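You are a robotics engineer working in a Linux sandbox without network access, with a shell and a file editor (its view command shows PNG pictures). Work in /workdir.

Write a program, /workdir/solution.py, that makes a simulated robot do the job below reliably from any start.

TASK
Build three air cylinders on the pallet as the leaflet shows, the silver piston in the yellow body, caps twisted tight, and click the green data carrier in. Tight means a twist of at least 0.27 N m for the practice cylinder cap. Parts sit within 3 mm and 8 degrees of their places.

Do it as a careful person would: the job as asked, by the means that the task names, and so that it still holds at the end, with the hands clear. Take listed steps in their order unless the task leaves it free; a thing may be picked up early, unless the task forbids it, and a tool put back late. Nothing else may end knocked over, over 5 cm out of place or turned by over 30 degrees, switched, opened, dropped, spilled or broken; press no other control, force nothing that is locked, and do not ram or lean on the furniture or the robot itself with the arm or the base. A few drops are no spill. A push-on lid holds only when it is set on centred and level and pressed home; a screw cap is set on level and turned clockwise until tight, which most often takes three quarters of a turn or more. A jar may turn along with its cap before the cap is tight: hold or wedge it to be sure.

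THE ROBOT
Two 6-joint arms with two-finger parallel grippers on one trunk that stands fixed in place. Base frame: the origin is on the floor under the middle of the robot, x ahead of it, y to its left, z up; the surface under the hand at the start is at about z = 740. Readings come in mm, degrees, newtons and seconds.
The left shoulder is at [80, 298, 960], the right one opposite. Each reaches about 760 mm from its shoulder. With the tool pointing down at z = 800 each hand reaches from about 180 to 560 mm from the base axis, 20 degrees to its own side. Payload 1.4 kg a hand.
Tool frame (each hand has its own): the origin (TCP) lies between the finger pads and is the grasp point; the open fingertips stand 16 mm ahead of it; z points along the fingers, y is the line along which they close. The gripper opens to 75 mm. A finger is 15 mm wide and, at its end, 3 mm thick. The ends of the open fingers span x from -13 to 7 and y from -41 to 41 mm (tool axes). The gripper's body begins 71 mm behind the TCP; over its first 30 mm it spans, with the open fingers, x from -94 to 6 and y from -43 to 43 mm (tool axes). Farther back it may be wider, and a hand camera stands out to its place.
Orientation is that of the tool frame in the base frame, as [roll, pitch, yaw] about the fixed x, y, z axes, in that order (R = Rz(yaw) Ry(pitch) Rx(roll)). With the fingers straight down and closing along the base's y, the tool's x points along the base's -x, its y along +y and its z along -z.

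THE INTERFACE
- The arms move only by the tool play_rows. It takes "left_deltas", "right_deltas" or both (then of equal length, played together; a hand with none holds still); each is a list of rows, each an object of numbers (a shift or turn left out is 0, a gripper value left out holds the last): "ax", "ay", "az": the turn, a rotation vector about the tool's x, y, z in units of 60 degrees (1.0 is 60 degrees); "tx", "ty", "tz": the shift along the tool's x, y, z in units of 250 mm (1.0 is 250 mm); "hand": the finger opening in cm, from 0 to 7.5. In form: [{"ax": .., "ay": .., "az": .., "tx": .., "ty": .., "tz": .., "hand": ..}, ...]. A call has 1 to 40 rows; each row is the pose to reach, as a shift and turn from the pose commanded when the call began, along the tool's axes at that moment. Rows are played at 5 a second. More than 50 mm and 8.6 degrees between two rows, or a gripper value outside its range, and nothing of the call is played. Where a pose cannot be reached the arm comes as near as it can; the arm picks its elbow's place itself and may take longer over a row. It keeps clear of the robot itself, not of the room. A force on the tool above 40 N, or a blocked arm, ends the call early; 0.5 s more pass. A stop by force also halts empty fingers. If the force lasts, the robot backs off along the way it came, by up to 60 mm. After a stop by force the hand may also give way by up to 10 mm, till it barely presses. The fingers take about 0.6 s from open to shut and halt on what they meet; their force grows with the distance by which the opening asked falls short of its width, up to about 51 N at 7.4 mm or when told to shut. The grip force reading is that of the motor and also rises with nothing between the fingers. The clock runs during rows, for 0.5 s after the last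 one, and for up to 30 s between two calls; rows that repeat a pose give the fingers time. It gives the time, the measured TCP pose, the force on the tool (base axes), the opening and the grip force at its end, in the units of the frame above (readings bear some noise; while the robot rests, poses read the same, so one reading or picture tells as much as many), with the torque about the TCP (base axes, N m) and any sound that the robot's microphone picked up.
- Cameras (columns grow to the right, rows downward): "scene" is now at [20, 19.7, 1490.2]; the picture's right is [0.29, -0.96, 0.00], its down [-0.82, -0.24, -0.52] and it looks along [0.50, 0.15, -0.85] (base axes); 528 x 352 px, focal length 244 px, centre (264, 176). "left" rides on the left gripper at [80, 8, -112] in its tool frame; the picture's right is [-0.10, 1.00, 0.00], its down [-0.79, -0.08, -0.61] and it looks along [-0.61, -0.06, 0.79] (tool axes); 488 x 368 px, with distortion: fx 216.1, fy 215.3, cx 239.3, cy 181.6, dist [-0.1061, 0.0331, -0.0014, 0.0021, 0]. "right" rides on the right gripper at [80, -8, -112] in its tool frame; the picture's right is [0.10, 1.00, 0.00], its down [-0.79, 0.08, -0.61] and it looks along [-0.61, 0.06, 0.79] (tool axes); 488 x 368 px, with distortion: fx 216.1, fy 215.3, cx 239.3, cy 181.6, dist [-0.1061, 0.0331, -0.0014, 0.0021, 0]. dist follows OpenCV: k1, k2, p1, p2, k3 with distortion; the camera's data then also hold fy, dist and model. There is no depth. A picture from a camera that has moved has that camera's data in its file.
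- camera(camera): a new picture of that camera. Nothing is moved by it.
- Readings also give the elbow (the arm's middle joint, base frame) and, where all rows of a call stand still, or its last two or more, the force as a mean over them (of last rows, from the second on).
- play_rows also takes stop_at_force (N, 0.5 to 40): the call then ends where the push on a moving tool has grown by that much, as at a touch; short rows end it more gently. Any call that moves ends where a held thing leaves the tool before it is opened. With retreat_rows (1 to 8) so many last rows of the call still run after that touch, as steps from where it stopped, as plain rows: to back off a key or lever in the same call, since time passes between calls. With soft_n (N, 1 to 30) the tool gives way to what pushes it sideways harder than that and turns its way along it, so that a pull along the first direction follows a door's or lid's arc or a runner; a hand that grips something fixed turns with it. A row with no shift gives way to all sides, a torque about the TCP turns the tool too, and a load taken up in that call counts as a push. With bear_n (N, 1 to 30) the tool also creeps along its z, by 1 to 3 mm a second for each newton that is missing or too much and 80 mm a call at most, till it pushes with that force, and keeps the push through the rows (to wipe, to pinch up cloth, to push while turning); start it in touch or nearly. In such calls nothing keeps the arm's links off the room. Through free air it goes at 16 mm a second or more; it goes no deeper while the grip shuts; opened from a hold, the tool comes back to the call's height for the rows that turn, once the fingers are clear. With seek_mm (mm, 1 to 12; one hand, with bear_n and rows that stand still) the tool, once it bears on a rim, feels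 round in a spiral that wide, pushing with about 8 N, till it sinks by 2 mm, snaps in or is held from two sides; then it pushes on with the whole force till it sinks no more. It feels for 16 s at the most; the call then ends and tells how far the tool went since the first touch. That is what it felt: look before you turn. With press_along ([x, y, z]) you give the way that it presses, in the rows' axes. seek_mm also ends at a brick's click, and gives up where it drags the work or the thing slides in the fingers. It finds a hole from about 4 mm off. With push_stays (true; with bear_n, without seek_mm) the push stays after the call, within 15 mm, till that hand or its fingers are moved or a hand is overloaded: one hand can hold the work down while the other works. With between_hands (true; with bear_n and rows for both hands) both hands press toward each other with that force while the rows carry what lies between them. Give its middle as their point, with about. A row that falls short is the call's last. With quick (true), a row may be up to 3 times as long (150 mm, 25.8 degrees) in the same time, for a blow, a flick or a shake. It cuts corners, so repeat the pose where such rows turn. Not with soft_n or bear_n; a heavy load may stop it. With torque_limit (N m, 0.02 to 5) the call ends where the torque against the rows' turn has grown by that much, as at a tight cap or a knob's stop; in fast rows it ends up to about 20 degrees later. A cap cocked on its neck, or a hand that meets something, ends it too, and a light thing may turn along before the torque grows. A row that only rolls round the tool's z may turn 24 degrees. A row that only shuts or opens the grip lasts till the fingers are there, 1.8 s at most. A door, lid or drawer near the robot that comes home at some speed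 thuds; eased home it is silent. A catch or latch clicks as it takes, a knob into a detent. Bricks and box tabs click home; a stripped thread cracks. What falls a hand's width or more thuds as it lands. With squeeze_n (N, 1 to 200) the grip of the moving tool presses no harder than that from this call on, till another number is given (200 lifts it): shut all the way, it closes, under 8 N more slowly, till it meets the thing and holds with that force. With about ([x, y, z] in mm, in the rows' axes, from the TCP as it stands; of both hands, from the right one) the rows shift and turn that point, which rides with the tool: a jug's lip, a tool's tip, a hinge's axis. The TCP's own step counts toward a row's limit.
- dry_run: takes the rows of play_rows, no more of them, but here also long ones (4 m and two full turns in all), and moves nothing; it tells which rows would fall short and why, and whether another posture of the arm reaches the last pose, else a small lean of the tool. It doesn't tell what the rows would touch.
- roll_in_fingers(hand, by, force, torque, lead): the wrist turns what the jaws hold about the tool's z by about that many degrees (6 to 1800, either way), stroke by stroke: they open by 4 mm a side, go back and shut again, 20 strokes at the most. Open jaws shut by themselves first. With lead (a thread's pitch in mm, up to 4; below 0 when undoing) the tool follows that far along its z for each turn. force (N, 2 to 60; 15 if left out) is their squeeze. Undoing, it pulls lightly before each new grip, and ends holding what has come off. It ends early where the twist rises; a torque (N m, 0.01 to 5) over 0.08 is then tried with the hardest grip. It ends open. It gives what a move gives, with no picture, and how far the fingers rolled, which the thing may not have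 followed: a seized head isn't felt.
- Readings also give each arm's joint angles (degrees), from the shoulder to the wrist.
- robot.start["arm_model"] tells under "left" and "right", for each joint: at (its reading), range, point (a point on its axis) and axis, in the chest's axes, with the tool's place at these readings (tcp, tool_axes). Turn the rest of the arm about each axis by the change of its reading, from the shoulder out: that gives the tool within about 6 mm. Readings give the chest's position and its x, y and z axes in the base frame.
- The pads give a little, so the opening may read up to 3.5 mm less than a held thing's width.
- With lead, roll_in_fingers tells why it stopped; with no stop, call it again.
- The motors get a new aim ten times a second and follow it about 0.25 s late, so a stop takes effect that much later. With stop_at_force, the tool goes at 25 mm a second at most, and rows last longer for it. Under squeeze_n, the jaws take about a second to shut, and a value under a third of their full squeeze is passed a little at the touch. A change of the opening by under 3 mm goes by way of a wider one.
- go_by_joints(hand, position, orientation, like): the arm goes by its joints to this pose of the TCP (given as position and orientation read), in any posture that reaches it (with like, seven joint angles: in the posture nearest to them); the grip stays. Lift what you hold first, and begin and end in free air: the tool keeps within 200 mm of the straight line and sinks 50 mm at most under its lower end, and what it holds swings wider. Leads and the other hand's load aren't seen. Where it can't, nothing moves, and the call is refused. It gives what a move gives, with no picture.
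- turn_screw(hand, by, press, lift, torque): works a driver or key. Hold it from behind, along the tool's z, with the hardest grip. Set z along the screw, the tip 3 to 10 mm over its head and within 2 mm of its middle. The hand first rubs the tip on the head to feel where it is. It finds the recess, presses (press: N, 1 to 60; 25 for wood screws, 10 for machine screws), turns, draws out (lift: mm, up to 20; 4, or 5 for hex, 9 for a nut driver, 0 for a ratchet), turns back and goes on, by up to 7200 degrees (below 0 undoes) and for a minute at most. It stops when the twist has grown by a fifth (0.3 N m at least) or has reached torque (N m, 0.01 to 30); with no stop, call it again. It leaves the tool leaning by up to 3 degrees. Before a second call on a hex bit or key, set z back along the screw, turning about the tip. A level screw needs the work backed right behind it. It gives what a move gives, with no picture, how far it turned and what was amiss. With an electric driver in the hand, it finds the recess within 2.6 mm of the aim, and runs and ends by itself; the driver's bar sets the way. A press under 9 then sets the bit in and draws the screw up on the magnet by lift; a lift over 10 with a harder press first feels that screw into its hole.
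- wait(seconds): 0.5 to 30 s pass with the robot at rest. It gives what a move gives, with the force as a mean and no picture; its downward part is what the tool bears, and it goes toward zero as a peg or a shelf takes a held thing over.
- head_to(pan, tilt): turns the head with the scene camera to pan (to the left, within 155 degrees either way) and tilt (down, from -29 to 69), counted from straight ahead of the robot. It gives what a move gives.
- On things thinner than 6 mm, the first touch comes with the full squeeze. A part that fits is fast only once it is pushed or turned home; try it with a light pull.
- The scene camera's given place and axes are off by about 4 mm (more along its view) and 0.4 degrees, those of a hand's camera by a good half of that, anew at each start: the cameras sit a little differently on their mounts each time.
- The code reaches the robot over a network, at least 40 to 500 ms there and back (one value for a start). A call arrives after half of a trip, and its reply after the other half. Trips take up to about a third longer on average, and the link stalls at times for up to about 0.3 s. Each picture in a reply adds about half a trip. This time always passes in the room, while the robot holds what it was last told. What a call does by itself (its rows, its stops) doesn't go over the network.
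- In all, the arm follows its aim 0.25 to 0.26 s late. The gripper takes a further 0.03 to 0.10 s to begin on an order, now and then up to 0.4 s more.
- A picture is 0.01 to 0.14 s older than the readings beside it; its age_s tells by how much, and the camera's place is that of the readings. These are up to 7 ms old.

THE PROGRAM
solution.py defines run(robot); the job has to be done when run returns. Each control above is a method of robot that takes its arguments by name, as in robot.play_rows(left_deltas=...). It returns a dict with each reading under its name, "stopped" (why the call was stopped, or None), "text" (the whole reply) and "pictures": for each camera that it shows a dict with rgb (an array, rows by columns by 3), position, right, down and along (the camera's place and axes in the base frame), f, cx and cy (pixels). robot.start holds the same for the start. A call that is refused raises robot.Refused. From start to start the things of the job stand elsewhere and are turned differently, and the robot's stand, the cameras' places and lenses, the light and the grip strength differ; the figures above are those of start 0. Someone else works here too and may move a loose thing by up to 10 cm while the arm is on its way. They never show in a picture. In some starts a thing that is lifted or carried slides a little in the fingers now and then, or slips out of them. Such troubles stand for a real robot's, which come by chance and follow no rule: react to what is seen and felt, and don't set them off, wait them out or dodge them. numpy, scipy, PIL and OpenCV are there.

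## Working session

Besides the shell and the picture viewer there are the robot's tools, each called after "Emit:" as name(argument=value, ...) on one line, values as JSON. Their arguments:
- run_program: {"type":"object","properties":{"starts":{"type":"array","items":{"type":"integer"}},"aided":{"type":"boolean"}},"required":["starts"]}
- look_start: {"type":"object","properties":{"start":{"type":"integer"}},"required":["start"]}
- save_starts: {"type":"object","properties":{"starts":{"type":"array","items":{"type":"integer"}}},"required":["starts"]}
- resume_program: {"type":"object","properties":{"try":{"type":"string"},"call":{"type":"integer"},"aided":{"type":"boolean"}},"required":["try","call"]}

Start 0 reads:
time: 0.0
left_position: [280.9, 283.2, 962.3]
left_orientation: [179.0, 0.6, 179.4]
left_contact_force: [-0.6, 0.9, -0.1]
left_moment: [0.04, -0.02, -0.02]
left_gripper_width: 75.0
left_gripper_force: 0.0
left_joint angles: [4.4, -1.8, 0.0, 110.3, 71.0, 91.1, 3.8]
left_elbow: [71.0, 299.1, 1223.9]
right_position: [269.3, 9.0, 966.2]
right_orientation: [178.4, -0.3, -178.6]
right_contact_force: [0.0, 1.3, -0.2]
right_moment: [0.03, 0.0, 0.01]
right_gripper_width: 75.0
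right_gripper_force: 0.1
right_joint angles: [50.2, 28.0, 0.0, 72.8, 78.2, 88.7, 48.8]
right_elbow: [152.0, -188.9, 1193.2]
chest position: [0.0, 0.0, 960.1]
chest axes: [[1.0, 0.0, 0.0], [0.0, 1.0, 0.0], [0.0, 0.0, 1.0]]
head pan, tilt: [16.6, 58.5]
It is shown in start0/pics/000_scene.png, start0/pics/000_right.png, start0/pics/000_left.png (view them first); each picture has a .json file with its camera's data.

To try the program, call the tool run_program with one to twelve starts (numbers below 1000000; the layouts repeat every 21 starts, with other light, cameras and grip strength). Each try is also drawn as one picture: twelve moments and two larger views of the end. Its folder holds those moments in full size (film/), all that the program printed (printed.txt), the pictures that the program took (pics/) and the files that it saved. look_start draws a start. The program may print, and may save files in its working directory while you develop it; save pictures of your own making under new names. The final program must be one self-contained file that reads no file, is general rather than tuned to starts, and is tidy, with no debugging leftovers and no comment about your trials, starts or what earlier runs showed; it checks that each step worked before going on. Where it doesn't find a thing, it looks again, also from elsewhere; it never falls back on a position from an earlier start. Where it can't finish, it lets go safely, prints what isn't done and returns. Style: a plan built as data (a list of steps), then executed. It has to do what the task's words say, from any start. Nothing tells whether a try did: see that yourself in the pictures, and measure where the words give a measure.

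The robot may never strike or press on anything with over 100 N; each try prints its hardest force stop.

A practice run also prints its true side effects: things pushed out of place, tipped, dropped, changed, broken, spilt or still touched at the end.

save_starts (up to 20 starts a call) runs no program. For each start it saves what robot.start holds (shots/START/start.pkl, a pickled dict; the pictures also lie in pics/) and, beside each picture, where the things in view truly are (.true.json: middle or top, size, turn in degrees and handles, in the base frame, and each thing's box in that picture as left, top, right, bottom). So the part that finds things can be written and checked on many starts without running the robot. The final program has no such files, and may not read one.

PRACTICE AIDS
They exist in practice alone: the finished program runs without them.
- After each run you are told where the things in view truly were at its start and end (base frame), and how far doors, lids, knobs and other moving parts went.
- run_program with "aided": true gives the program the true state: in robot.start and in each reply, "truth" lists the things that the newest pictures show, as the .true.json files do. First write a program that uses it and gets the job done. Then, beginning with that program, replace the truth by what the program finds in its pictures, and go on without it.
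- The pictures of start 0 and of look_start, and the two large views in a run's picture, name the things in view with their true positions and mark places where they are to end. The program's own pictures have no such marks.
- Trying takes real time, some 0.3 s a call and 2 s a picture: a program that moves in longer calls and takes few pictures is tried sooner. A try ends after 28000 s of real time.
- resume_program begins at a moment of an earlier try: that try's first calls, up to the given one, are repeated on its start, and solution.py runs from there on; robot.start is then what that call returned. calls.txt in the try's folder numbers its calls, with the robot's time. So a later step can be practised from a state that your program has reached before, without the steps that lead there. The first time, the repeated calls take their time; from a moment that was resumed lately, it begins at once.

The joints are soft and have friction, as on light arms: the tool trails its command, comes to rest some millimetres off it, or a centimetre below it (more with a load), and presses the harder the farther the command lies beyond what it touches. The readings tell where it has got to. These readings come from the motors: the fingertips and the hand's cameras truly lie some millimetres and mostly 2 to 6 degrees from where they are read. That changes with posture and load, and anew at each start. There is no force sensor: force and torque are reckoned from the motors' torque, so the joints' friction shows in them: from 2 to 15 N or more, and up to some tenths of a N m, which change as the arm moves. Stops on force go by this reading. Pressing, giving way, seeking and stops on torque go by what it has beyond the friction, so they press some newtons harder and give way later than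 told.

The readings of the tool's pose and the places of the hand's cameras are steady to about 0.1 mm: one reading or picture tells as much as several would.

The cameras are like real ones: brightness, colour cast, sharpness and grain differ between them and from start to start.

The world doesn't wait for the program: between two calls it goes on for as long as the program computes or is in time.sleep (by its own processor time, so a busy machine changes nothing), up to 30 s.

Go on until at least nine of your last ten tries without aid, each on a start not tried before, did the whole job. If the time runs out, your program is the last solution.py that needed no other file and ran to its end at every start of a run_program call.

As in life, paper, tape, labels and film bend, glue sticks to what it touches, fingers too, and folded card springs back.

```bash
cd /workdir; ls -laR . | head -50; nproc; free -g; python3 -c "import cv2, scipy, numpy; print(cv2.__version__, scipy.__version__, numpy.__version__)"; pip list 2>/dev/null
```

```text
.:
total 16
drwxr-xr-x  4 agent agent 4096 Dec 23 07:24 .
drwxr-xr-x 22 root  root  4096 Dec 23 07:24 ..
drwxr-xr-x  2 agent agent 4096 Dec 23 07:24 pics
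drwxr-xr-x  3 agent agent 4096 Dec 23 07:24 start0

./pics:
total 8
drwxr-xr-x 2 agent agent 4096 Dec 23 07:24 .
drwxr-xr-x 4 agent agent 4096 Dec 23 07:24 ..

./start0:
total 12
drwxr-xr-x 3 agent agent 4096 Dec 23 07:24 .
drwxr-xr-x 4 agent agent 4096 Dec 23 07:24 ..
drwxr-xr-x 2 agent agent 4096 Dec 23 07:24 pics

./start0/pics:
total 748
drwxr-xr-x 2 agent agent   4096 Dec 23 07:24 .
drwxr-xr-x 3 agent agent   4096 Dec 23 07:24 ..
-rw-r--r-- 1 agent agent    276 Jan  1  1970 000_left.json
-rw-r--r-- 1 agent agent 213347 Jan  1  1970 000_left.png
-rw-r--r-- 1 agent agent    272 Jan  1  1970 000_right.json
-rw-r--r-- 1 agent agent 228433 Jan  1  1970 000_right.png
-rw-r--r-- 1 agent agent    191 Jan  1  1970 000_scene.json
-rw-r--r-- 1 agent agent 295173 Jan  1  1970 000_scene.png
2
               total        used        free      shared  buff/cache   available
Mem:               3           0           3           0           0           3
Swap:              0           0           0
4.12.0 1.16.1 2.3.5
```

View /workdir/start0/pics/000_scene.png

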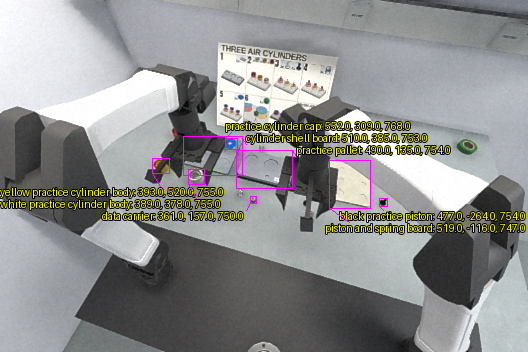

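View /workdir/start0/pics/000_right.png

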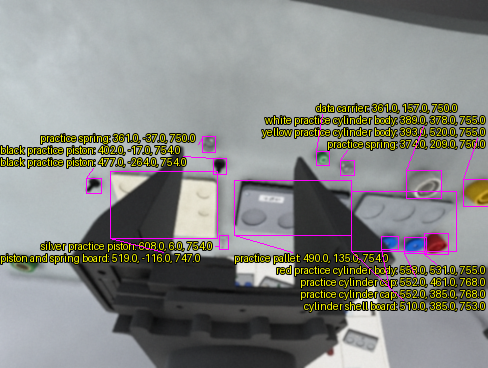

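View /workdir/start0/pics/000_left.png

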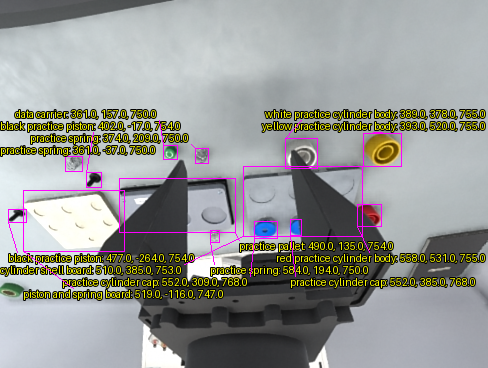

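Emit:
save_starts(starts=[0,1,2,3,4,5,6,7,8,9,10,11,12,13,14,15,16,17,18,19])

```text
shots/0: start.pkl, pics/000_scene.true.json, pics/000_right.true.json, pics/000_left.true.json
shots/1: start.pkl, pics/000_scene.true.json, pics/000_right.true.json, pics/000_left.true.json
shots/2: start.pkl, pics/000_scene.true.json, pics/000_right.true.json, pics/000_left.true.json
shots/3: start.pkl, pics/000_scene.true.json, pics/000_right.true.json, pics/000_left.true.json
shots/4: start.pkl, pics/000_scene.true.json, pics/000_right.true.json, pics/000_left.true.json
shots/5: start.pkl, pics/000_scene.true.json, pics/000_right.true.json, pics/000_left.true.json
shots/6: start.pkl, pics/000_scene.true.json, pics/000_right.true.json, pics/000_left.true.json
shots/7: start.pkl, pics/000_scene.true.json, pics/000_right.true.json, pics/000_left.true.json
shots/8: start.pkl, pics/000_scene.true.json, pics/000_right.true.json, pics/000_left.true.json
shots/9: start.pkl, pics/000_scene.true.json, pics/000_right.true.json, pics/000_left.true.json
shots/10: start.pkl, pics/000_scene.true.json, pics/000_right.true.json, pics/000_left.true.json
shots/11: start.pkl, pics/000_scene.true.json, pics/000_right.true.json, pics/000_left.true.json
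shots/12: start.pkl, pics/000_scene.true.json, pics/000_right.true.json, pics/000_left.true.json
shots/13: start.pkl, pics/000_scene.true.json, pics/000_right.true.json, pics/000_left.true.json
shots/14: start.pkl, pics/000_scene.true.json, pics/000_right.true.json, pics/000_left.true.json
shots/15: start.pkl, pics/000_scene.true.json, pics/000_right.true.json, pics/000_left.true.json
shots/16: start.pkl, pics/000_scene.true.json, pics/000_right.true.json, pics/000_left.true.json
shots/17: start.pkl, pics/000_scene.true.json, pics/000_right.true.json, pics/000_left.true.json
shots/18: start.pkl, pics/000_scene.true.json, pics/000_right.true.json, pics/000_left.true.json
shots/19: start.pkl, pics/000_scene.true.json, pics/000_right.true.json, pics/000_left.true.json
```

```bash
cd /workdir; cat start0/pics/*.json; ls -R shots | head -30
```

```text
{"position": [199.5, 289.5, 1074.0], "right": [0.1065, 0.9942, 0.0191], "down": [0.7779, -0.0953, 0.6213], "along": [0.6194, -0.0514, -0.7834], "f": 216.1, "cx": 239.3, "cy": 181.6, "fy": 215.3, "dist": [-0.1061, 0.0331, -0.0014, 0.0021, 0], "model": "radial", "age_s": 0.018}{"position": [189.1, -3.3, 1078.8], "right": [-0.123, 0.992, 0.0277], "down": [0.7867, 0.0804, 0.6121], "along": [0.6049, 0.0971, -0.7903], "f": 216.1, "cx": 239.3, "cy": 181.6, "fy": 215.3, "dist": [-0.1061, 0.0331, -0.0014, 0.0021, 0], "model": "radial", "age_s": 0.026}{"position": [20.0, 19.7, 1490.2], "right": [0.2861, -0.9582, 0.0], "down": [-0.817, -0.244, -0.5224], "along": [0.5006, 0.1495, -0.8527], "f": 243.5, "cx": 264.0, "cy": 176.0, "age_s": 0.02}shots:
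0
1
10
11
12
13
14
15
16
17
18
19
2
3
4
5
6
7
8
9

shots/0:
pics
start.pkl

shots/0/pics:
000_left.json
000_left.png
000_left.true.json
```

```bash
cd /workdir; cat shots/0/pics/000_scene.true.json | head -100; python3 -c "
import pickle
d=pickle.load(open('shots/0/start.pkl','rb'))
for k,v in d.items():
    if k=='pictures':
        for c,p in v.items(): print(c,{a:(b.shape if a=='rgb' else b) for a,b in p.items()})
    else: print(k, repr(v))
"
```

```text
{"time_s": 0.0, "things": [{"name": "practice pallet", "centre": [490.0, 135.0, 754.0], "size": [220.0, 120.0, 28.0], "yaw": -90.0, "tilt": 0, "foot_top_z": [740.0, 768.0], "box": [236, 150, 292, 188]}, {"name": "red practice cylinder body", "centre": [558.0, 531.0, 755.0], "size": [48.0, 48.0, 30.0], "yaw": -24.0, "tilt": 0, "foot_top_z": [740.0, 770.0]}, {"name": "black practice piston", "centre": [477.0, -264.0, 754.0], "size": [23.0, 23.0, 28.0], "yaw": -2.0, "tilt": 0, "foot_top_z": [740.0, 768.0], "box": [379, 198, 387, 206]}, {"name": "practice spring", "centre": [374.0, 209.0, 750.0], "size": [20.0, 20.0, 20.0], "yaw": -38.0, "tilt": 0, "foot_top_z": [740.0, 760.0]}, {"name": "yellow practice cylinder body", "centre": [393.0, 520.0, 755.0], "size": [48.0, 48.0, 30.0], "yaw": -164.0, "tilt": 0, "foot_top_z": [740.0, 770.0], "box": [152, 158, 169, 173]}, {"name": "silver practice piston", "centre": [608.0, 6.0, 754.0], "size": [20.0, 20.0, 28.0], "yaw": -43.0, "tilt": 0, "foot_top_z": [740.0, 768.0]}, {"name": "practice spring", "centre": [584.0, 194.0, 750.0], "size": [20.0, 20.0, 20.0], "yaw": 44.0, "tilt": 0, "foot_top_z": [740.0, 760.0]}, {"name": "white practice cylinder body", "centre": [389.0, 378.0, 755.0], "size": [48.0, 48.0, 30.0], "yaw": 120.0, "tilt": 0, "foot_top_z": [740.0, 770.0], "box": [188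, 169, 204, 184]}, {"name": "black practice piston", "centre": [402.0, -17.0, 754.0], "size": [23.0, 23.0, 28.0], "yaw": 133.0, "tilt": 0, "foot_top_z": [740.0, 768.0]}, {"name": "practice spring", "centre": [361.0, -37.0, 750.0], "size": [20.0, 20.0, 20.0], "yaw": 171.0, "tilt": 0, "foot_top_z": [740.0, 760.0]}, {"name": "practice cylinder cap", "centre": [552.0, 461.0, 768.0], "size": [48.0, 48.0, 12.0], "yaw": -90.0, "tilt": 0, "foot_top_z": [762.0, 774.0]}, {"name": "practice cylinder cap", "centre": [552.0, 385.0, 768.0], "size": [48.0, 48.0, 12.0], "yaw": -90.0, "tilt": 0, "foot_top_z": [762.0, 774.0]}, {"name": "practice cylinder cap", "centre": [552.0, 309.0, 768.0], "size": [48.0, 48.0, 12.0], "yaw": -90.0, "tilt": 0, "foot_top_z": [762.0, 774.0], "box": [225, 138, 237, 149]}, {"name": "data carrier", "centre": [361.0, 157.0, 750.0], "size": [20.0, 20.0, 20.0], "yaw": 161.0, "tilt": 0, "foot_top_z": [740.0, 759.0], "box": [250, 196, 256, 203]}, {"name": "cylinder shell board", "centre": [510.0, 385.0, 753.0], "size": [220.0, 160.0, 27.0], "yaw": -90.0, "tilt": 0, "foot_top_z": [740.0, 767.0], "box": [183, 136, 242, 175]}, {"name": "piston and spring board", "centre": [519.0, -116.0, 747.0], "size": [200.0, 160.0, 14.0], "yaw": -88.0, "tilt": 0, "foot_top_z": [740.0, 754.0], "box": [329, 160, 370, 208]}]}stopped None
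text 'time: 0.0\nleft_position: [280.9, 283.2, 962.3]\nleft_orientation: [179.0, 0.6, 179.4]\nleft_contact_force: [-0.6, 0.9, -0.1]\nleft_moment: [0.04, -0.02, -0.02]\nleft_gripper_width: 75.0\nleft_gripper_force: 0.0\nleft_joint angles: [4.4, -1.8, 0.0, 110.3, 71.0, 91.1, 3.8]\nleft_elbow: [71.0, 299.1, 1223.9]\nright_position: [269.3, 9.0, 966.2]\nright_orientation: [178.4, -0.3, -178.6]\nright_contact_force: [0.0, 1.3, -0.2]\nright_moment: [0.03, 0.0, 0.01]\nright_gripper_width: 75.0\nright_gripper_force: 0.1\nright_joint angles: [50.2, 28.0, 0.0, 72.8, 78.2, 88.7, 48.8]\nright_elbow: [152.0, -188.9, 1193.2]\nchest position: [0.0, 0.0, 960.1]\nchest axes: [[1.0, 0.0, 0.0], [0.0, 1.0, 0.0], [0.0, 0.0, 1.0]]\nhead pan, tilt: [16.6, 58.5]'
time 0.0
left_position [280.9, 283.2, 962.3]
left_orientation [179.0, 0.6, 179.4]
left_contact_force [-0.6, 0.9, -0.1]
left_moment [0.04, -0.02, -0.02]
left_gripper_width 75.0
left_gripper_force 0.0
left_joint angles [4.4, -1.8, 0.0, 110.3, 71.0, 91.1, 3.8]
left_elbow [71.0, 299.1, 1223.9]
right_position [269.3, 9.0, 966.2]
right_orientation [178.4, -0.3, -178.6]
right_contact_force [0.0, 1.3, -0.2]
right_moment [0.03, 0.0, 0.01]
right_gripper_width 75.0
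right_gripper_force 0.1
right_joint angles [50.2, 28.0, 0.0, 72.8, 78.2, 88.7, 48.8]
right_elbow [152.0, -188.9, 1193.2]
chest position [0.0, 0.0, 960.1]
chest axes [[1.0, 0.0, 0.0], [0.0, 1.0, 0.0], [0.0, 0.0, 1.0]]
head pan, tilt [16.6, 58.5]
scene {'position': array([  20. ,   19.7, 1490.2]), 'right': array([ 0.2861, -0.9582,  0.    ]), 'down': array([-0.817 , -0.244 , -0.5224]), 'along': array([ 0.5006,  0.1495, -0.8527]), 'f': 243.5, 'cx': 264.0, 'cy': 176.0, 'age_s': 0.02, 'rgb': (352, 528, 3)}
right {'position': array([ 189.1,   -3.3, 1078.8]), 'right': array([-0.123 ,  0.992 ,  0.0277]), 'down': array([0.7867, 0.0804, 0.6121]), 'along': array([ 0.6049,  0.0971, -0.7903]), 'f': 216.1, 'cx': 239.3, 'cy': 181.6, 'fy': 215.3, 'dist': array([-0.1061,  0.0331, -0.0014,  0.0021,  0.    ]), 'model': 'radial', 'age_s': 0.026, 'rgb': (368, 488, 3)}
left {'position': array([ 199.5,  289.5, 1074. ]), 'right': array([0.1065, 0.9942, 0.0191]), 'down': array([ 0.7779, -0.0953,  0.6213]), 'along': array([ 0.6194, -0.0514, -0.7834]), 'f': 216.1, 'cx': 239.3, 'cy': 181.6, 'fy': 215.3, 'dist': array([-0.1061,  0.0331, -0.0014,  0.0021,  0.    ]), 'model': 'radial', 'age_s': 0.018, 'rgb': (368, 488, 3)}
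arm_model {'left': {'at': [4.4, -1.84, 0.0, 110.26, 71.02, 91.07, 3.84], 'range': [[-148.0, 173.0], [-88.0, 118.0], [0.0, 0.0], [2.0, 175.0], [-88.0, 88.0], [2.0, 178.0], [-118.0, 118.0]], 'point': [[60.0, 300.0, -40.9], [79.9, 298.4, 0.0], [79.9, 298.4, 0.0], [71.5, 299.1, 263.9], [322.1, 279.8, 243.4], [362.3, 276.7, 169.8], [323.3, 280.4, 134.1]], 'axis': [[0.0, 0.0, -1.0], [0.0767, 0.9971, 0.0], [0.0, 0.0, 0.0], [0.0767, 0.9971, 0.0], [0.0767, 0.9971, 0.0], [0.997, -0.0767, 0.0099], [-0.0113, -0.0179, 0.9998]], 'slides': [False, False, False, False, False, False, False], 'tcp': [280.8, 283.2, 2.6], 'tool_axes': [[-0.9999, 0.0098, -0.0111], [0.0096, 0.9998, 0.018], [0.0113, 0.0179, -0.9998]]}, 'right': {'at': [50.24, 28.02, 0.0, 72.78, 78.16, 88.75, 48.82], 'range': [[-148.0, 173.0], [-88.0, 118.0], [0.0, 0.0], [2.0, 175.0], [-88.0, 88.0], [2.0, 178.0], [-118.0, 118.0]], 'point': [[60.0, -300.0, -40.9], [72.8, -284.6, 0.0], [72.8, -284.6, 0.0], [152.1, -189.3, 233.1], [313.2, 4.4, 246.1], [339.3, 35.8, 172.8], [313.9, 6.4, 136.8]], 'axis': [[0.0, 0.0, 1.0], [-0.7687, 0.6396, 0.0], [0.0, 0.0, 0.0], [-0.7687, 0.6396, 0.0], [-0.7687, 0.6396, 0.0], [-0.6395, -0.7686, -0.0181], [-0.0052, 0.0279, -0.9996]], 'slides': [False, False, False, False, False, False, False], 'tcp': [269.2, 8.9, 6.1], 'tool_axes': [[-0.9997, -0.025, 0.0045], [-0.0249, 0.9993, 0.028], [-0.0052, 0.0279, -0.9996]]}}
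```

View /workdir/shots/0/pics/000_scene.png

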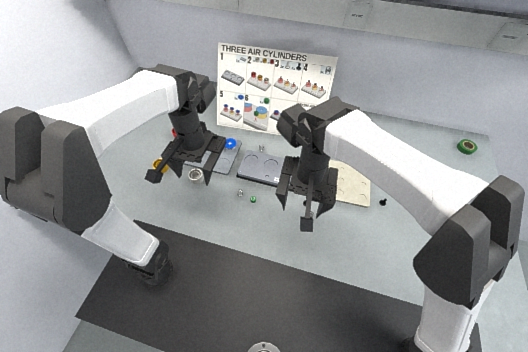

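```bash
cd /workdir; mkdir -p tools tmp; cat > tools/lay.py <<'E'
import json,sys,glob,pickle
for s in range(0,21):
    try: d=pickle.load(open(f'shots/{s}/start.pkl','rb'))
    except: continue
    th={}
    for c in ['scene','left','right']:
        for t in json.load(open(f'shots/{s}/pics/000_{c}.true.json'))['things']:
            th[(t['name'],tuple(t['centre']))]=t
    print('==',s,d['left_position'],d['right_position'],d['chest position'],d['head pan, tilt'],len(th))
    for k in sorted(th):
        t=th[k]; print('    ',t['name'],t['centre'],t['size'],t['yaw'],t['tilt'],t['foot_top_z'])
E
python3 tools/lay.py | head -130
python3 - <<'E'
from PIL import Image
ims=[Image.open(f'/workdir/shots/{s}/pics/000_scene.png') for s in range(12)]
W=Image.new('RGB',(528*3,352*4))
for i,im in enumerate(ims): W.paste(im,((i%3)*528,(i//3)*352))
W.save('/workdir/tmp/a.png')
E
```

```text
== 0 [280.9, 283.2, 962.3] [269.3, 9.0, 966.2] [0.0, 0.0, 960.1] [16.6, 58.5] 16
     black practice piston [402.0, -17.0, 754.0] [23.0, 23.0, 28.0] 133.0 0 [740.0, 768.0]
     black practice piston [477.0, -264.0, 754.0] [23.0, 23.0, 28.0] -2.0 0 [740.0, 768.0]
     cylinder shell board [510.0, 385.0, 753.0] [220.0, 160.0, 27.0] -90.0 0 [740.0, 767.0]
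     data carrier [361.0, 157.0, 750.0] [20.0, 20.0, 20.0] 161.0 0 [740.0, 759.0]
     piston and spring board [519.0, -116.0, 747.0] [200.0, 160.0, 14.0] -88.0 0 [740.0, 754.0]
     practice cylinder cap [552.0, 309.0, 768.0] [48.0, 48.0, 12.0] -90.0 0 [762.0, 774.0]
     practice cylinder cap [552.0, 385.0, 768.0] [48.0, 48.0, 12.0] -90.0 0 [762.0, 774.0]
     practice cylinder cap [552.0, 461.0, 768.0] [48.0, 48.0, 12.0] -90.0 0 [762.0, 774.0]
     practice pallet [490.0, 135.0, 754.0] [220.0, 120.0, 28.0] -90.0 0 [740.0, 768.0]
     practice spring [361.0, -37.0, 750.0] [20.0, 20.0, 20.0] 171.0 0 [740.0, 760.0]
     practice spring [374.0, 209.0, 750.0] [20.0, 20.0, 20.0] -38.0 0 [740.0, 760.0]
     practice spring [584.0, 194.0, 750.0] [20.0, 20.0, 20.0] 44.0 0 [740.0, 760.0]
     red practice cylinder body [558.0, 531.0, 755.0] [48.0, 48.0, 30.0] -24.0 0 [740.0, 770.0]
     silver practice piston [608.0, 6.0, 754.0] [20.0, 20.0, 28.0] -43.0 0 [740.0, 768.0]
     white practice cylinder body [389.0, 378.0, 755.0] [48.0, 48.0, 30.0] 120.0 0 [740.0, 770.0]
     yellow practice cylinder body [393.0, 520.0, 755.0] [48.0, 48.0, 30.0] -164.0 0 [740.0, 770.0]
== 1 [276.6, 438.4, 998.4] [302.5, -141.1, 963.8] [0.0, 0.0, 960.1] [3.4, 56.9] 16
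     black practice piston [626.0, 144.0, 754.0] [23.0, 23.0, 28.0] -5.0 0 [740.0, 768.0]
     black practice piston [637.0, 79.0, 754.0] [23.0, 23.0, 28.0] 161.0 0 [740.0, 768.0]
     cylinder shell board [579.0, 300.0, 753.0] [220.0, 160.0, 27.0] -86.0 0 [740.0, 767.0]
     data carrier [496.0, -90.0, 750.0] [20.0, 20.0, 20.0] -71.0 0 [740.0, 759.0]
     piston and spring board [560.0, -205.0, 747.0] [200.0, 160.0, 14.0] -90.0 0 [740.0, 754.0]
     practice cylinder cap [615.0, 379.0, 768.0] [48.0, 48.0, 12.0] -86.0 0 [762.0, 774.0]
     practice cylinder cap [621.0, 303.0, 768.0] [48.0, 48.0, 12.0] -86.0 0 [762.0, 774.0]
     practice cylinder cap [627.0, 228.0, 768.0] [48.0, 48.0, 12.0] -86.0 0 [762.0, 774.0]
     practice pallet [471.0, 92.0, 754.0] [220.0, 120.0, 28.0] -179.0 0 [740.0, 768.0]
     practice spring [421.0, -183.0, 750.0] [20.0, 20.0, 20.0] 140.0 0 [740.0, 760.0]
     practice spring [424.0, -238.0, 750.0] [20.0, 20.0, 20.0] 128.0 0 [740.0, 760.0]
     practice spring [495.0, -319.0, 750.0] [20.0, 20.0, 20.0] -42.0 0 [740.0, 760.0]
     red practice cylinder body [577.0, -66.0, 755.0] [48.0, 48.0, 30.0] 17.0 0 [740.0, 770.0]
     silver practice piston [469.0, -174.0, 754.0] [20.0, 20.0, 28.0] 178.0 0 [740.0, 768.0]
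     white practice cylinder body [443.0, 355.0, 755.0] [48.0, 48.0, 30.0] 20.0 0 [740.0, 770.0]
     yellow practice cylinder body [553.0, 456.0, 755.0] [48.0, 48.0, 30.0] -88.0 0 [740.0, 770.0]
== 2 [277.2, 441.8, 961.3] [304.0, -135.1, 964.0] [-0.0, 0.0, 960.0] [-10.0, 65.4] 15
     black practice piston [429.0, -108.0, 754.0] [23.0, 23.0, 28.0] 69.0 0 [740.0, 768.0]
     black practice piston [483.0, 88.0, 754.0] [23.0, 23.0, 28.0] -21.0 0 [740.0, 768.0]
     cylinder shell board [530.0, 284.0, 753.0] [220.0, 160.0, 27.0] -79.0 0 [740.0, 767.0]
     data carrier [463.0, -386.0, 750.0] [20.0, 20.0, 20.0] -32.0 0 [740.0, 759.0]
     piston and spring board [560.0, -255.0, 747.0] [200.0, 160.0, 14.0] -90.0 0 [740.0, 754.0]
     practice cylinder cap [556.0, 367.0, 768.0] [48.0, 48.0, 12.0] -79.0 0 [762.0, 774.0]
     practice cylinder cap [571.0, 292.0, 768.0] [48.0, 48.0, 12.0] -79.0 0 [762.0, 774.0]
     practice cylinder cap [586.0, 218.0, 768.0] [48.0, 48.0, 12.0] -79.0 0 [762.0, 774.0]
     practice pallet [446.0, -11.0, 754.0] [220.0, 120.0, 28.0] -178.0 0 [740.0, 768.0]
     practice spring [415.0, -286.0, 750.0] [20.0, 20.0, 20.0] -20.0 0 [740.0, 760.0]
     practice spring [572.0, -130.0, 750.0] [20.0, 20.0, 20.0] -21.0 0 [740.0, 760.0]
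     practice spring [613.0, -68.0, 750.0] [20.0, 20.0, 20.0] -16.0 0 [740.0, 760.0]
     red practice cylinder body [623.0, 42.0, 755.0] [48.0, 48.0, 30.0] 170.0 0 [740.0, 770.0]
     white practice cylinder body [489.0, 276.0, 766.0] [48.0, 48.0, 30.0] 11.0 0 [751.0, 781.0]
     yellow practice cylinder body [401.0, 400.0, 755.0] [48.0, 48.0, 30.0] -178.0 0 [740.0, 770.0]
== 3 [249.7, 471.4, 960.8] [269.9, -450.2, 986.5] [-0.1, 0.1, 960.0] [1.7, 62.2] 14
     black practice piston [402.0, -234.0, 754.0] [23.0, 23.0, 28.0] -65.0 0 [740.0, 768.0]
     black practice piston [444.0, -280.0, 754.0] [23.0, 23.0, 28.0] 72.0 0 [740.0, 768.0]
     cylinder shell board [518.0, 339.0, 753.0] [220.0, 160.0, 27.0] -89.0 0 [740.0, 767.0]
     data carrier [604.0, -205.0, 750.0] [20.0, 20.0, 20.0] -91.0 0 [740.0, 759.0]
     practice cylinder cap [558.0, 416.0, 768.0] [48.0, 48.0, 12.0] -89.0 0 [762.0, 774.0]
     practice cylinder cap [560.0, 340.0, 768.0] [48.0, 48.0, 12.0] -89.0 0 [762.0, 774.0]
     practice cylinder cap [562.0, 264.0, 768.0] [48.0, 48.0, 12.0] -89.0 0 [762.0, 774.0]
     practice pallet [493.0, 73.0, 754.0] [220.0, 120.0, 28.0] -90.0 0 [740.0, 768.0]
     practice spring [370.0, -15.0, 750.0] [20.0, 20.0, 20.0] 28.0 0 [740.0, 760.0]
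     practice spring [393.0, 70.0, 750.0] [20.0, 20.0, 20.0] 173.0 0 [740.0, 760.0]
     red practice cylinder body [570.0, 502.0, 755.0] [48.0, 48.0, 30.0] 139.0 0 [740.0, 770.0]
     silver practice piston [635.0, -163.0, 754.0] [20.0, 20.0, 28.0] 60.0 0 [740.0, 768.0]
     white practice cylinder body [658.0, 376.0, 755.0] [48.0, 48.0, 30.0] 46.0 0 [740.0, 770.0]
     yellow practice cylinder body [390.0, 423.0, 755.0] [48.0, 48.0, 30.0] 60.0 0 [740.0, 770.0]
== 4 [243.6, 481.5, 960.1] [314.7, -127.9, 968.4] [-0.1, 0.0, 960.0] [18.2, 50.7] 15
     black practice piston [370.0, -29.0, 754.0] [23.0, 23.0, 28.0] 172.0 0 [740.0, 768.0]
     black practice piston [598.0, 28.0, 754.0] [23.0, 23.0, 28.0] -16.0 0 [740.0, 768.0]
     cylinder shell board [535.0, 382.0, 753.0] [220.0, 160.0, 27.0] -92.0 0 [740.0, 767.0]
     data carrier [374.0, 117.0, 750.0] [20.0, 20.0, 20.0] 138.0 0 [740.0, 759.0]
     piston and spring board [491.0, -110.0, 747.0] [200.0, 160.0, 14.0] -88.0 0 [740.0, 754.0]
     practice cylinder cap [575.0, 305.0, 768.0] [48.0, 48.0, 12.0] -92.0 0 [762.0, 774.0]
     practice cylinder cap [577.0, 381.0, 768.0] [48.0, 48.0, 12.0] -92.0 0 [762.0, 774.0]
     practice cylinder cap [579.0, 457.0, 768.0] [48.0, 48.0, 12.0] -92.0 0 [762.0, 774.0]
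     practice pallet [491.0, 125.0, 754.0] [220.0, 120.0, 28.0] -86.0 0 [740.0, 768.0]
     practice spring [388.0, 175.0, 750.0] [20.0, 20.0, 20.0] -126.0 0 [740.0, 760.0]
     practice spring [613.0, -171.0, 750.0] [20.0, 20.0, 20.0] 91.0 90 [738.0, 762.0]
     red practice cylinder body [646.0, 397.0, 755.0] [48.0, 48.0, 30.0] -117.0 0 [740.0, 770.0]
     silver practice piston [434.0, -228.0, 754.0] [20.0, 20.0, 28.0] 151.0 0 [740.0, 768.0]
     white practice cylinder body [486.0, 520.0, 755.0] [48.0, 48.0, 30.0] -178.0 0 [740.0, 770.0]
     yellow practice cylinder body [375.0, 381.0, 755.0] [48.0, 48.0, 30.0] -122.0 0 [740.0, 770.0]
== 5 [267.1, 450.8, 961.2] [341.6, -199.2, 963.2] [-0.2, 0.0, 960.1] [8.1, 58.2] 16
     black practice piston [418.0, -172.0, 754.0] [23.0, 23.0, 28.0] -67.0 0 [740.0, 768.0]
     black practice piston [639.0, -222.0, 754.0] [23.0, 23.0, 28.0] 179.0 0 [740.0, 768.0]
     cylinder shell board [510.0, 285.0, 753.0] [220.0, 160.0, 27.0] -90.0 0 [740.0, 767.0]
     data carrier [383.0, -70.0, 750.0] [20.0, 20.0, 20.0] -20.0 0 [740.0, 759.0]
     piston and spring board [510.0, -205.0, 747.0] [200.0, 160.0, 14.0] -90.0 0 [740.0, 754.0]
     practice cylinder cap [552.0, 209.0, 768.0] [48.0, 48.0, 12.0] -90.0 0 [762.0, 774.0]
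     practice cylinder cap [552.0, 285.0, 768.0] [48.0, 48.0, 12.0] -90.0 0 [762.0, 774.0]
     practice cylinder cap [552.0, 361.0, 768.0] [48.0, 48.0, 12.0] -90.0 0 [762.0, 774.0]
     practice pallet [503.0, 45.0, 754.0] [220.0, 120.0, 28.0] -89.0 0 [740.0, 768.0]
     practice spring [452.0, -322.0, 750.0] [20.0, 20.0, 20.0] -47.0 0 [740.0, 760.0]
     practice spring [608.0, 8.0, 750.0] [20.0, 20.0, 20.0] -50.0 0 [740.0, 760.0]
     practice spring [614.0, -134.0, 750.0] [20.0, 20.0, 20.0] -55.0 0 [740.0, 760.0]
     red practice cylinder body [468.0, 209.0, 766.0] [48.0, 48.0, 30.0] 0.0 0 [751.0, 781.0]
     silver practice piston [601.0, -212.0, 754.0] [20.0, 20.0, 28.0] -19.0 0 [740.0, 768.0]
     white practice cylinder body [439.0, 453.0, 755.0] [48.0, 48.0, 30.0] 39.0 0 [740.0, 770.0]
     yellow practice cylinder body [368.0, 365.0, 755.0] [48.0, 48.0, 30.0] 64.0 0 [740.0, 770.0]
== 6 [271.8, 448.6, 960.5] [290.4, -165.4, 1021.7] [0.0, -0.0, 960.1] [-3.1, 58.3] 15
     black practice piston [418.0, -123.0, 754.0] [23.0, 23.0, 28.0] -20.0 0 [740.0, 768.0]
     black practice piston [442.0, -163.0, 754.0] [23.0, 23.0, 28.0] 178.0 0 [740.0, 768.0]
     cylinder shell board [560.0, 335.0, 753.0] [220.0, 160.0, 27.0] -90.0 0 [740.0, 767.0]
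     data carrier [674.0, -214.0, 750.0] [20.0, 20.0, 20.0] 75.0 0 [740.0, 759.0]
     piston and spring board [560.0, -155.0, 747.0] [200.0, 160.0, 14.0] -90.0 0 [740.0, 754.0]
     practice cylinder cap [602.0, 259.0, 768.0] [48.0, 48.0, 12.0] -90.0 0 [762.0, 774.0]
     practice cylinder cap [602.0, 335.0, 768.0] [48.0, 48.0, 12.0] -90.0 0 [762.0, 774.0]
     practice cylinder cap [602.0, 411.0, 768.0] [48.0, 48.0, 12.0] -90.0 0 [762.0, 774.0]
     practice pallet [532.0, 77.0, 754.0] [220.0, 120.0, 28.0] 4.0 0 [740.0, 768.0]
     practice spring [430.0, -99.0, 750.0] [20.0, 20.0, 20.0] 91.0 90 [738.0, 762.0]
     practice spring [433.0, -294.0, 750.0] [20.0, 20.0, 20.0] -1.0 0 [740.0, 760.0]
     practice spring [443.0, -250.0, 750.0] [20.0, 20.0, 20.0] 69.0 0 [740.0, 760.0]
     red practice cylinder body [509.0, 191.0, 755.0] [48.0, 48.0, 30.0] 12.0 0 [740.0, 770.0]
     white practice cylinder body [417.0, 254.0, 755.0] [48.0, 48.0, 30.0] -3.0 0 [740.0, 770.0]
     yellow practice cylinder body [616.0, 495.0, 755.0] [48.0, 48.0, 30.0] 13.0 0 [740.0, 770.0]
== 7 [225.7, 498.9, 1020.6] [287.2, -416.1, 962.2] [-0.1, -0.0, 959.8] [1.7, 66.7] 16
     black practice piston [401.0, -148.0, 754.0] [23.0, 23.0, 28.0] -48.0 0 [740.0, 768.0]
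     black practice piston [616.0, 50.0, 754.0] [23.0, 23.0, 28.0] -87.0 0 [740.0, 768.0]
     cylinder shell board [511.0, 377.0, 753.0] [220.0, 160.0, 27.0] -91.0 0 [740.0, 767.0]
     data carrier [563.0, 130.0, 750.0] [20.0, 20.0, 20.0] -112.0 0 [740.0, 759.0]
     piston and spring board [510.0, -105.0, 747.0] [200.0, 160.0, 14.0] -90.0 0 [740.0, 754.0]
     practice cylinder cap [551.0, 300.0, 768.0] [48.0, 48.0, 12.0] -91.0 0 [762.0, 774.0]
     practice cylinder cap [553.0, 376.0, 768.0] [48.0, 48.0, 12.0] -91.0 0 [762.0, 774.0]
     practice cylinder cap [554.0, 452.0, 768.0] [48.0, 48.0, 12.0] -91.0 0 [762.0, 774.0]
     practice pallet [370.0, 96.0, 754.0] [220.0, 120.0, 28.0] 177.0 0 [740.0, 768.0]
     practice spring [378.0, -106.0, 750.0] [20.0, 20.0, 20.0] 88.0 90 [736.0, 764.0]
     practice spring [419.0, -41.0, 750.0] [20.0, 20.0, 20.0] 151.0 0 [740.0, 760.0]
     practice spring [613.0, 198.0, 750.0] [20.0, 20.0, 20.0] -172.0 0 [740.0, 760.0]
     red practice cylinder body [366.0, 298.0, 755.0] [48.0, 48.0, 30.0] 46.0 0 [740.0, 770.0]
     silver practice piston [515.0, 69.0, 754.0] [20.0, 20.0, 28.0] 172.0 0 [740.0, 768.0]
     white practice cylinder body [595.0, 528.0, 755.0] [48.0, 48.0, 30.0] -100.0 0 [740.0, 770.0]Traceback (most recent call last):
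  File "/workdir/tools/lay.py", line 11, in <module>
    t=th[k]; print('    ',t['name'],t['centre'],t['size'],t['yaw'],t['tilt'],t['foot_top_z'])
             ~~~~~^^^^^^^^^^^^^^^^^^^^^^^^^^^^^^^^^^^^^^^^^^^^^^^^^^^^^^^^^^^^^^^^^^^^^^^^^^^
BrokenPipeError: [Errno 32] Broken pipe
```

View /workdir/tmp/a.png

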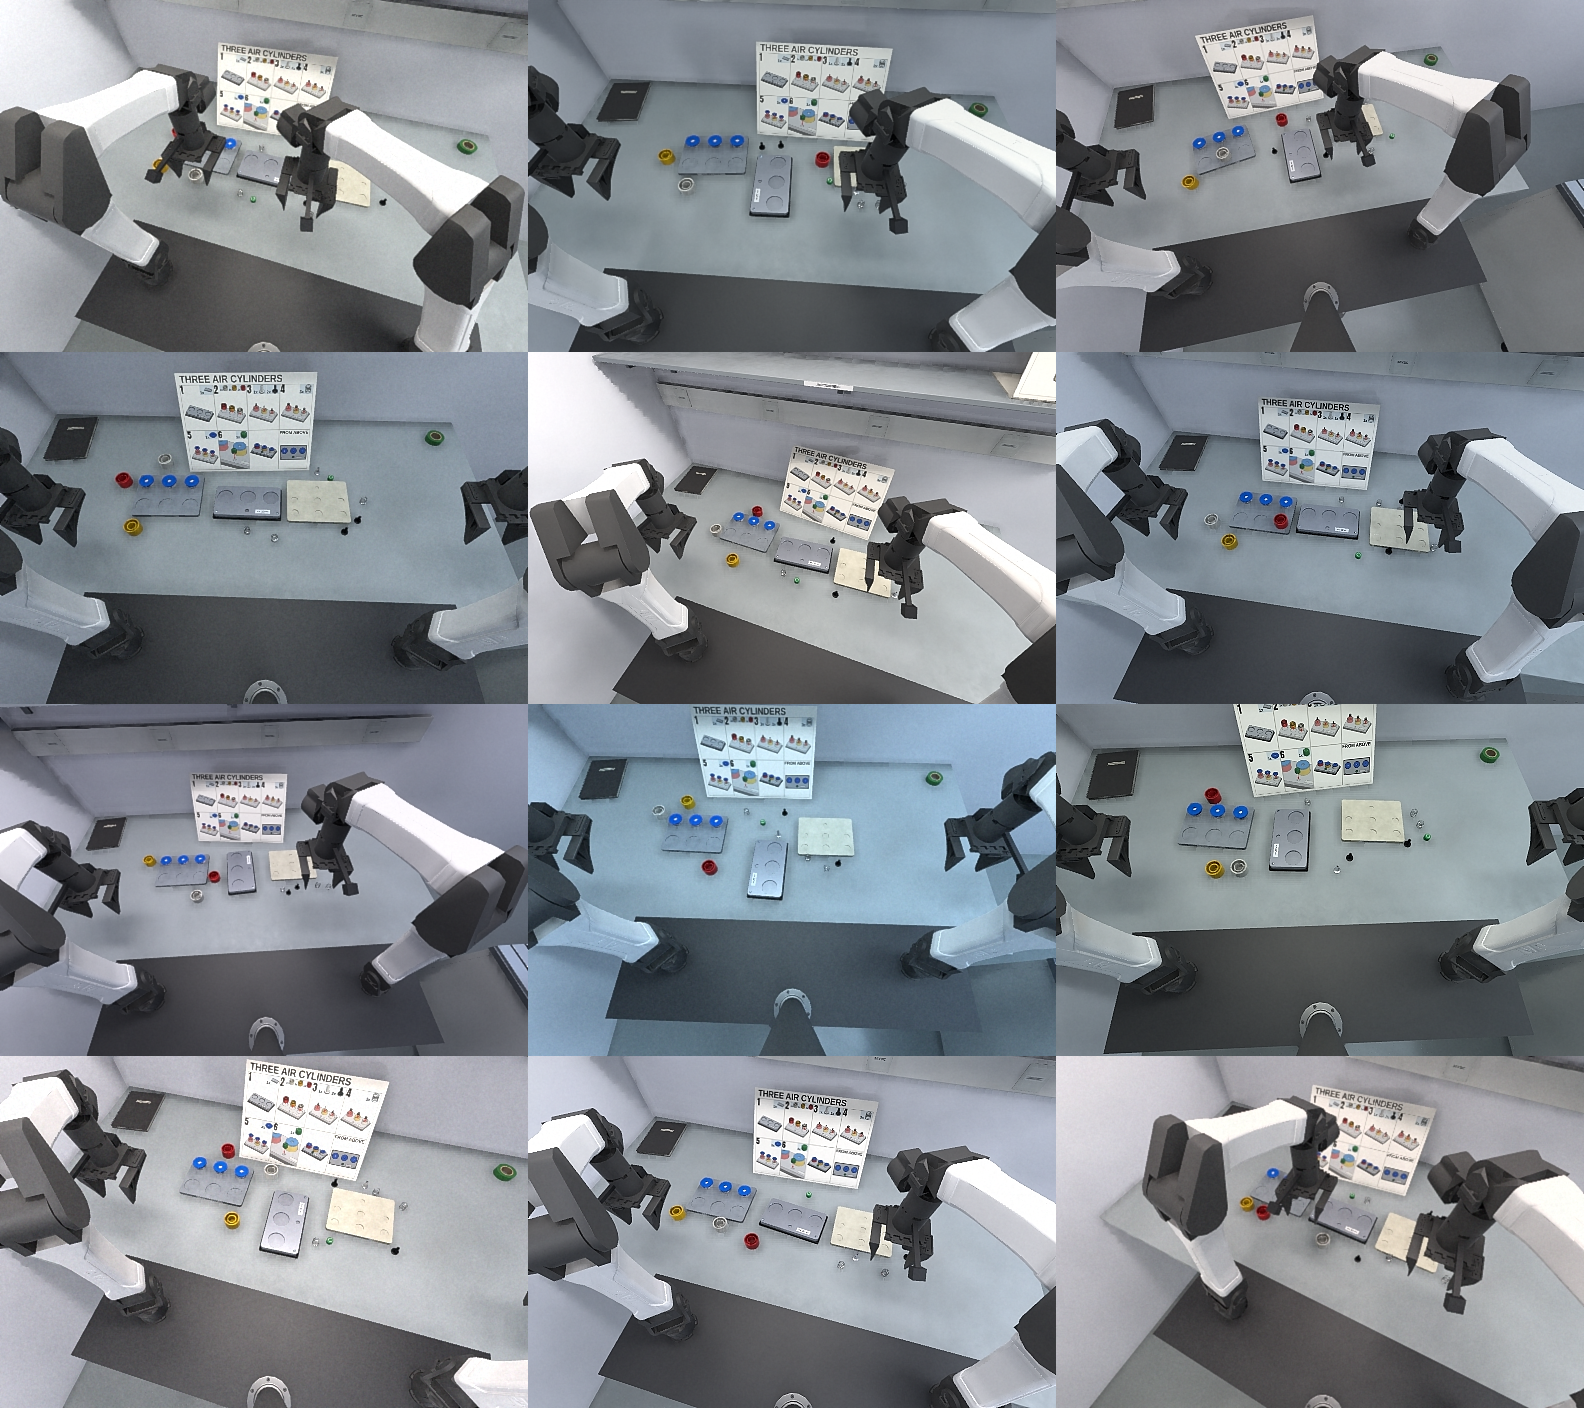

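Emit:
save_starts(starts=[20])

```text
shots/20: start.pkl, pics/000_scene.true.json, pics/000_right.true.json, pics/000_left.true.json
```

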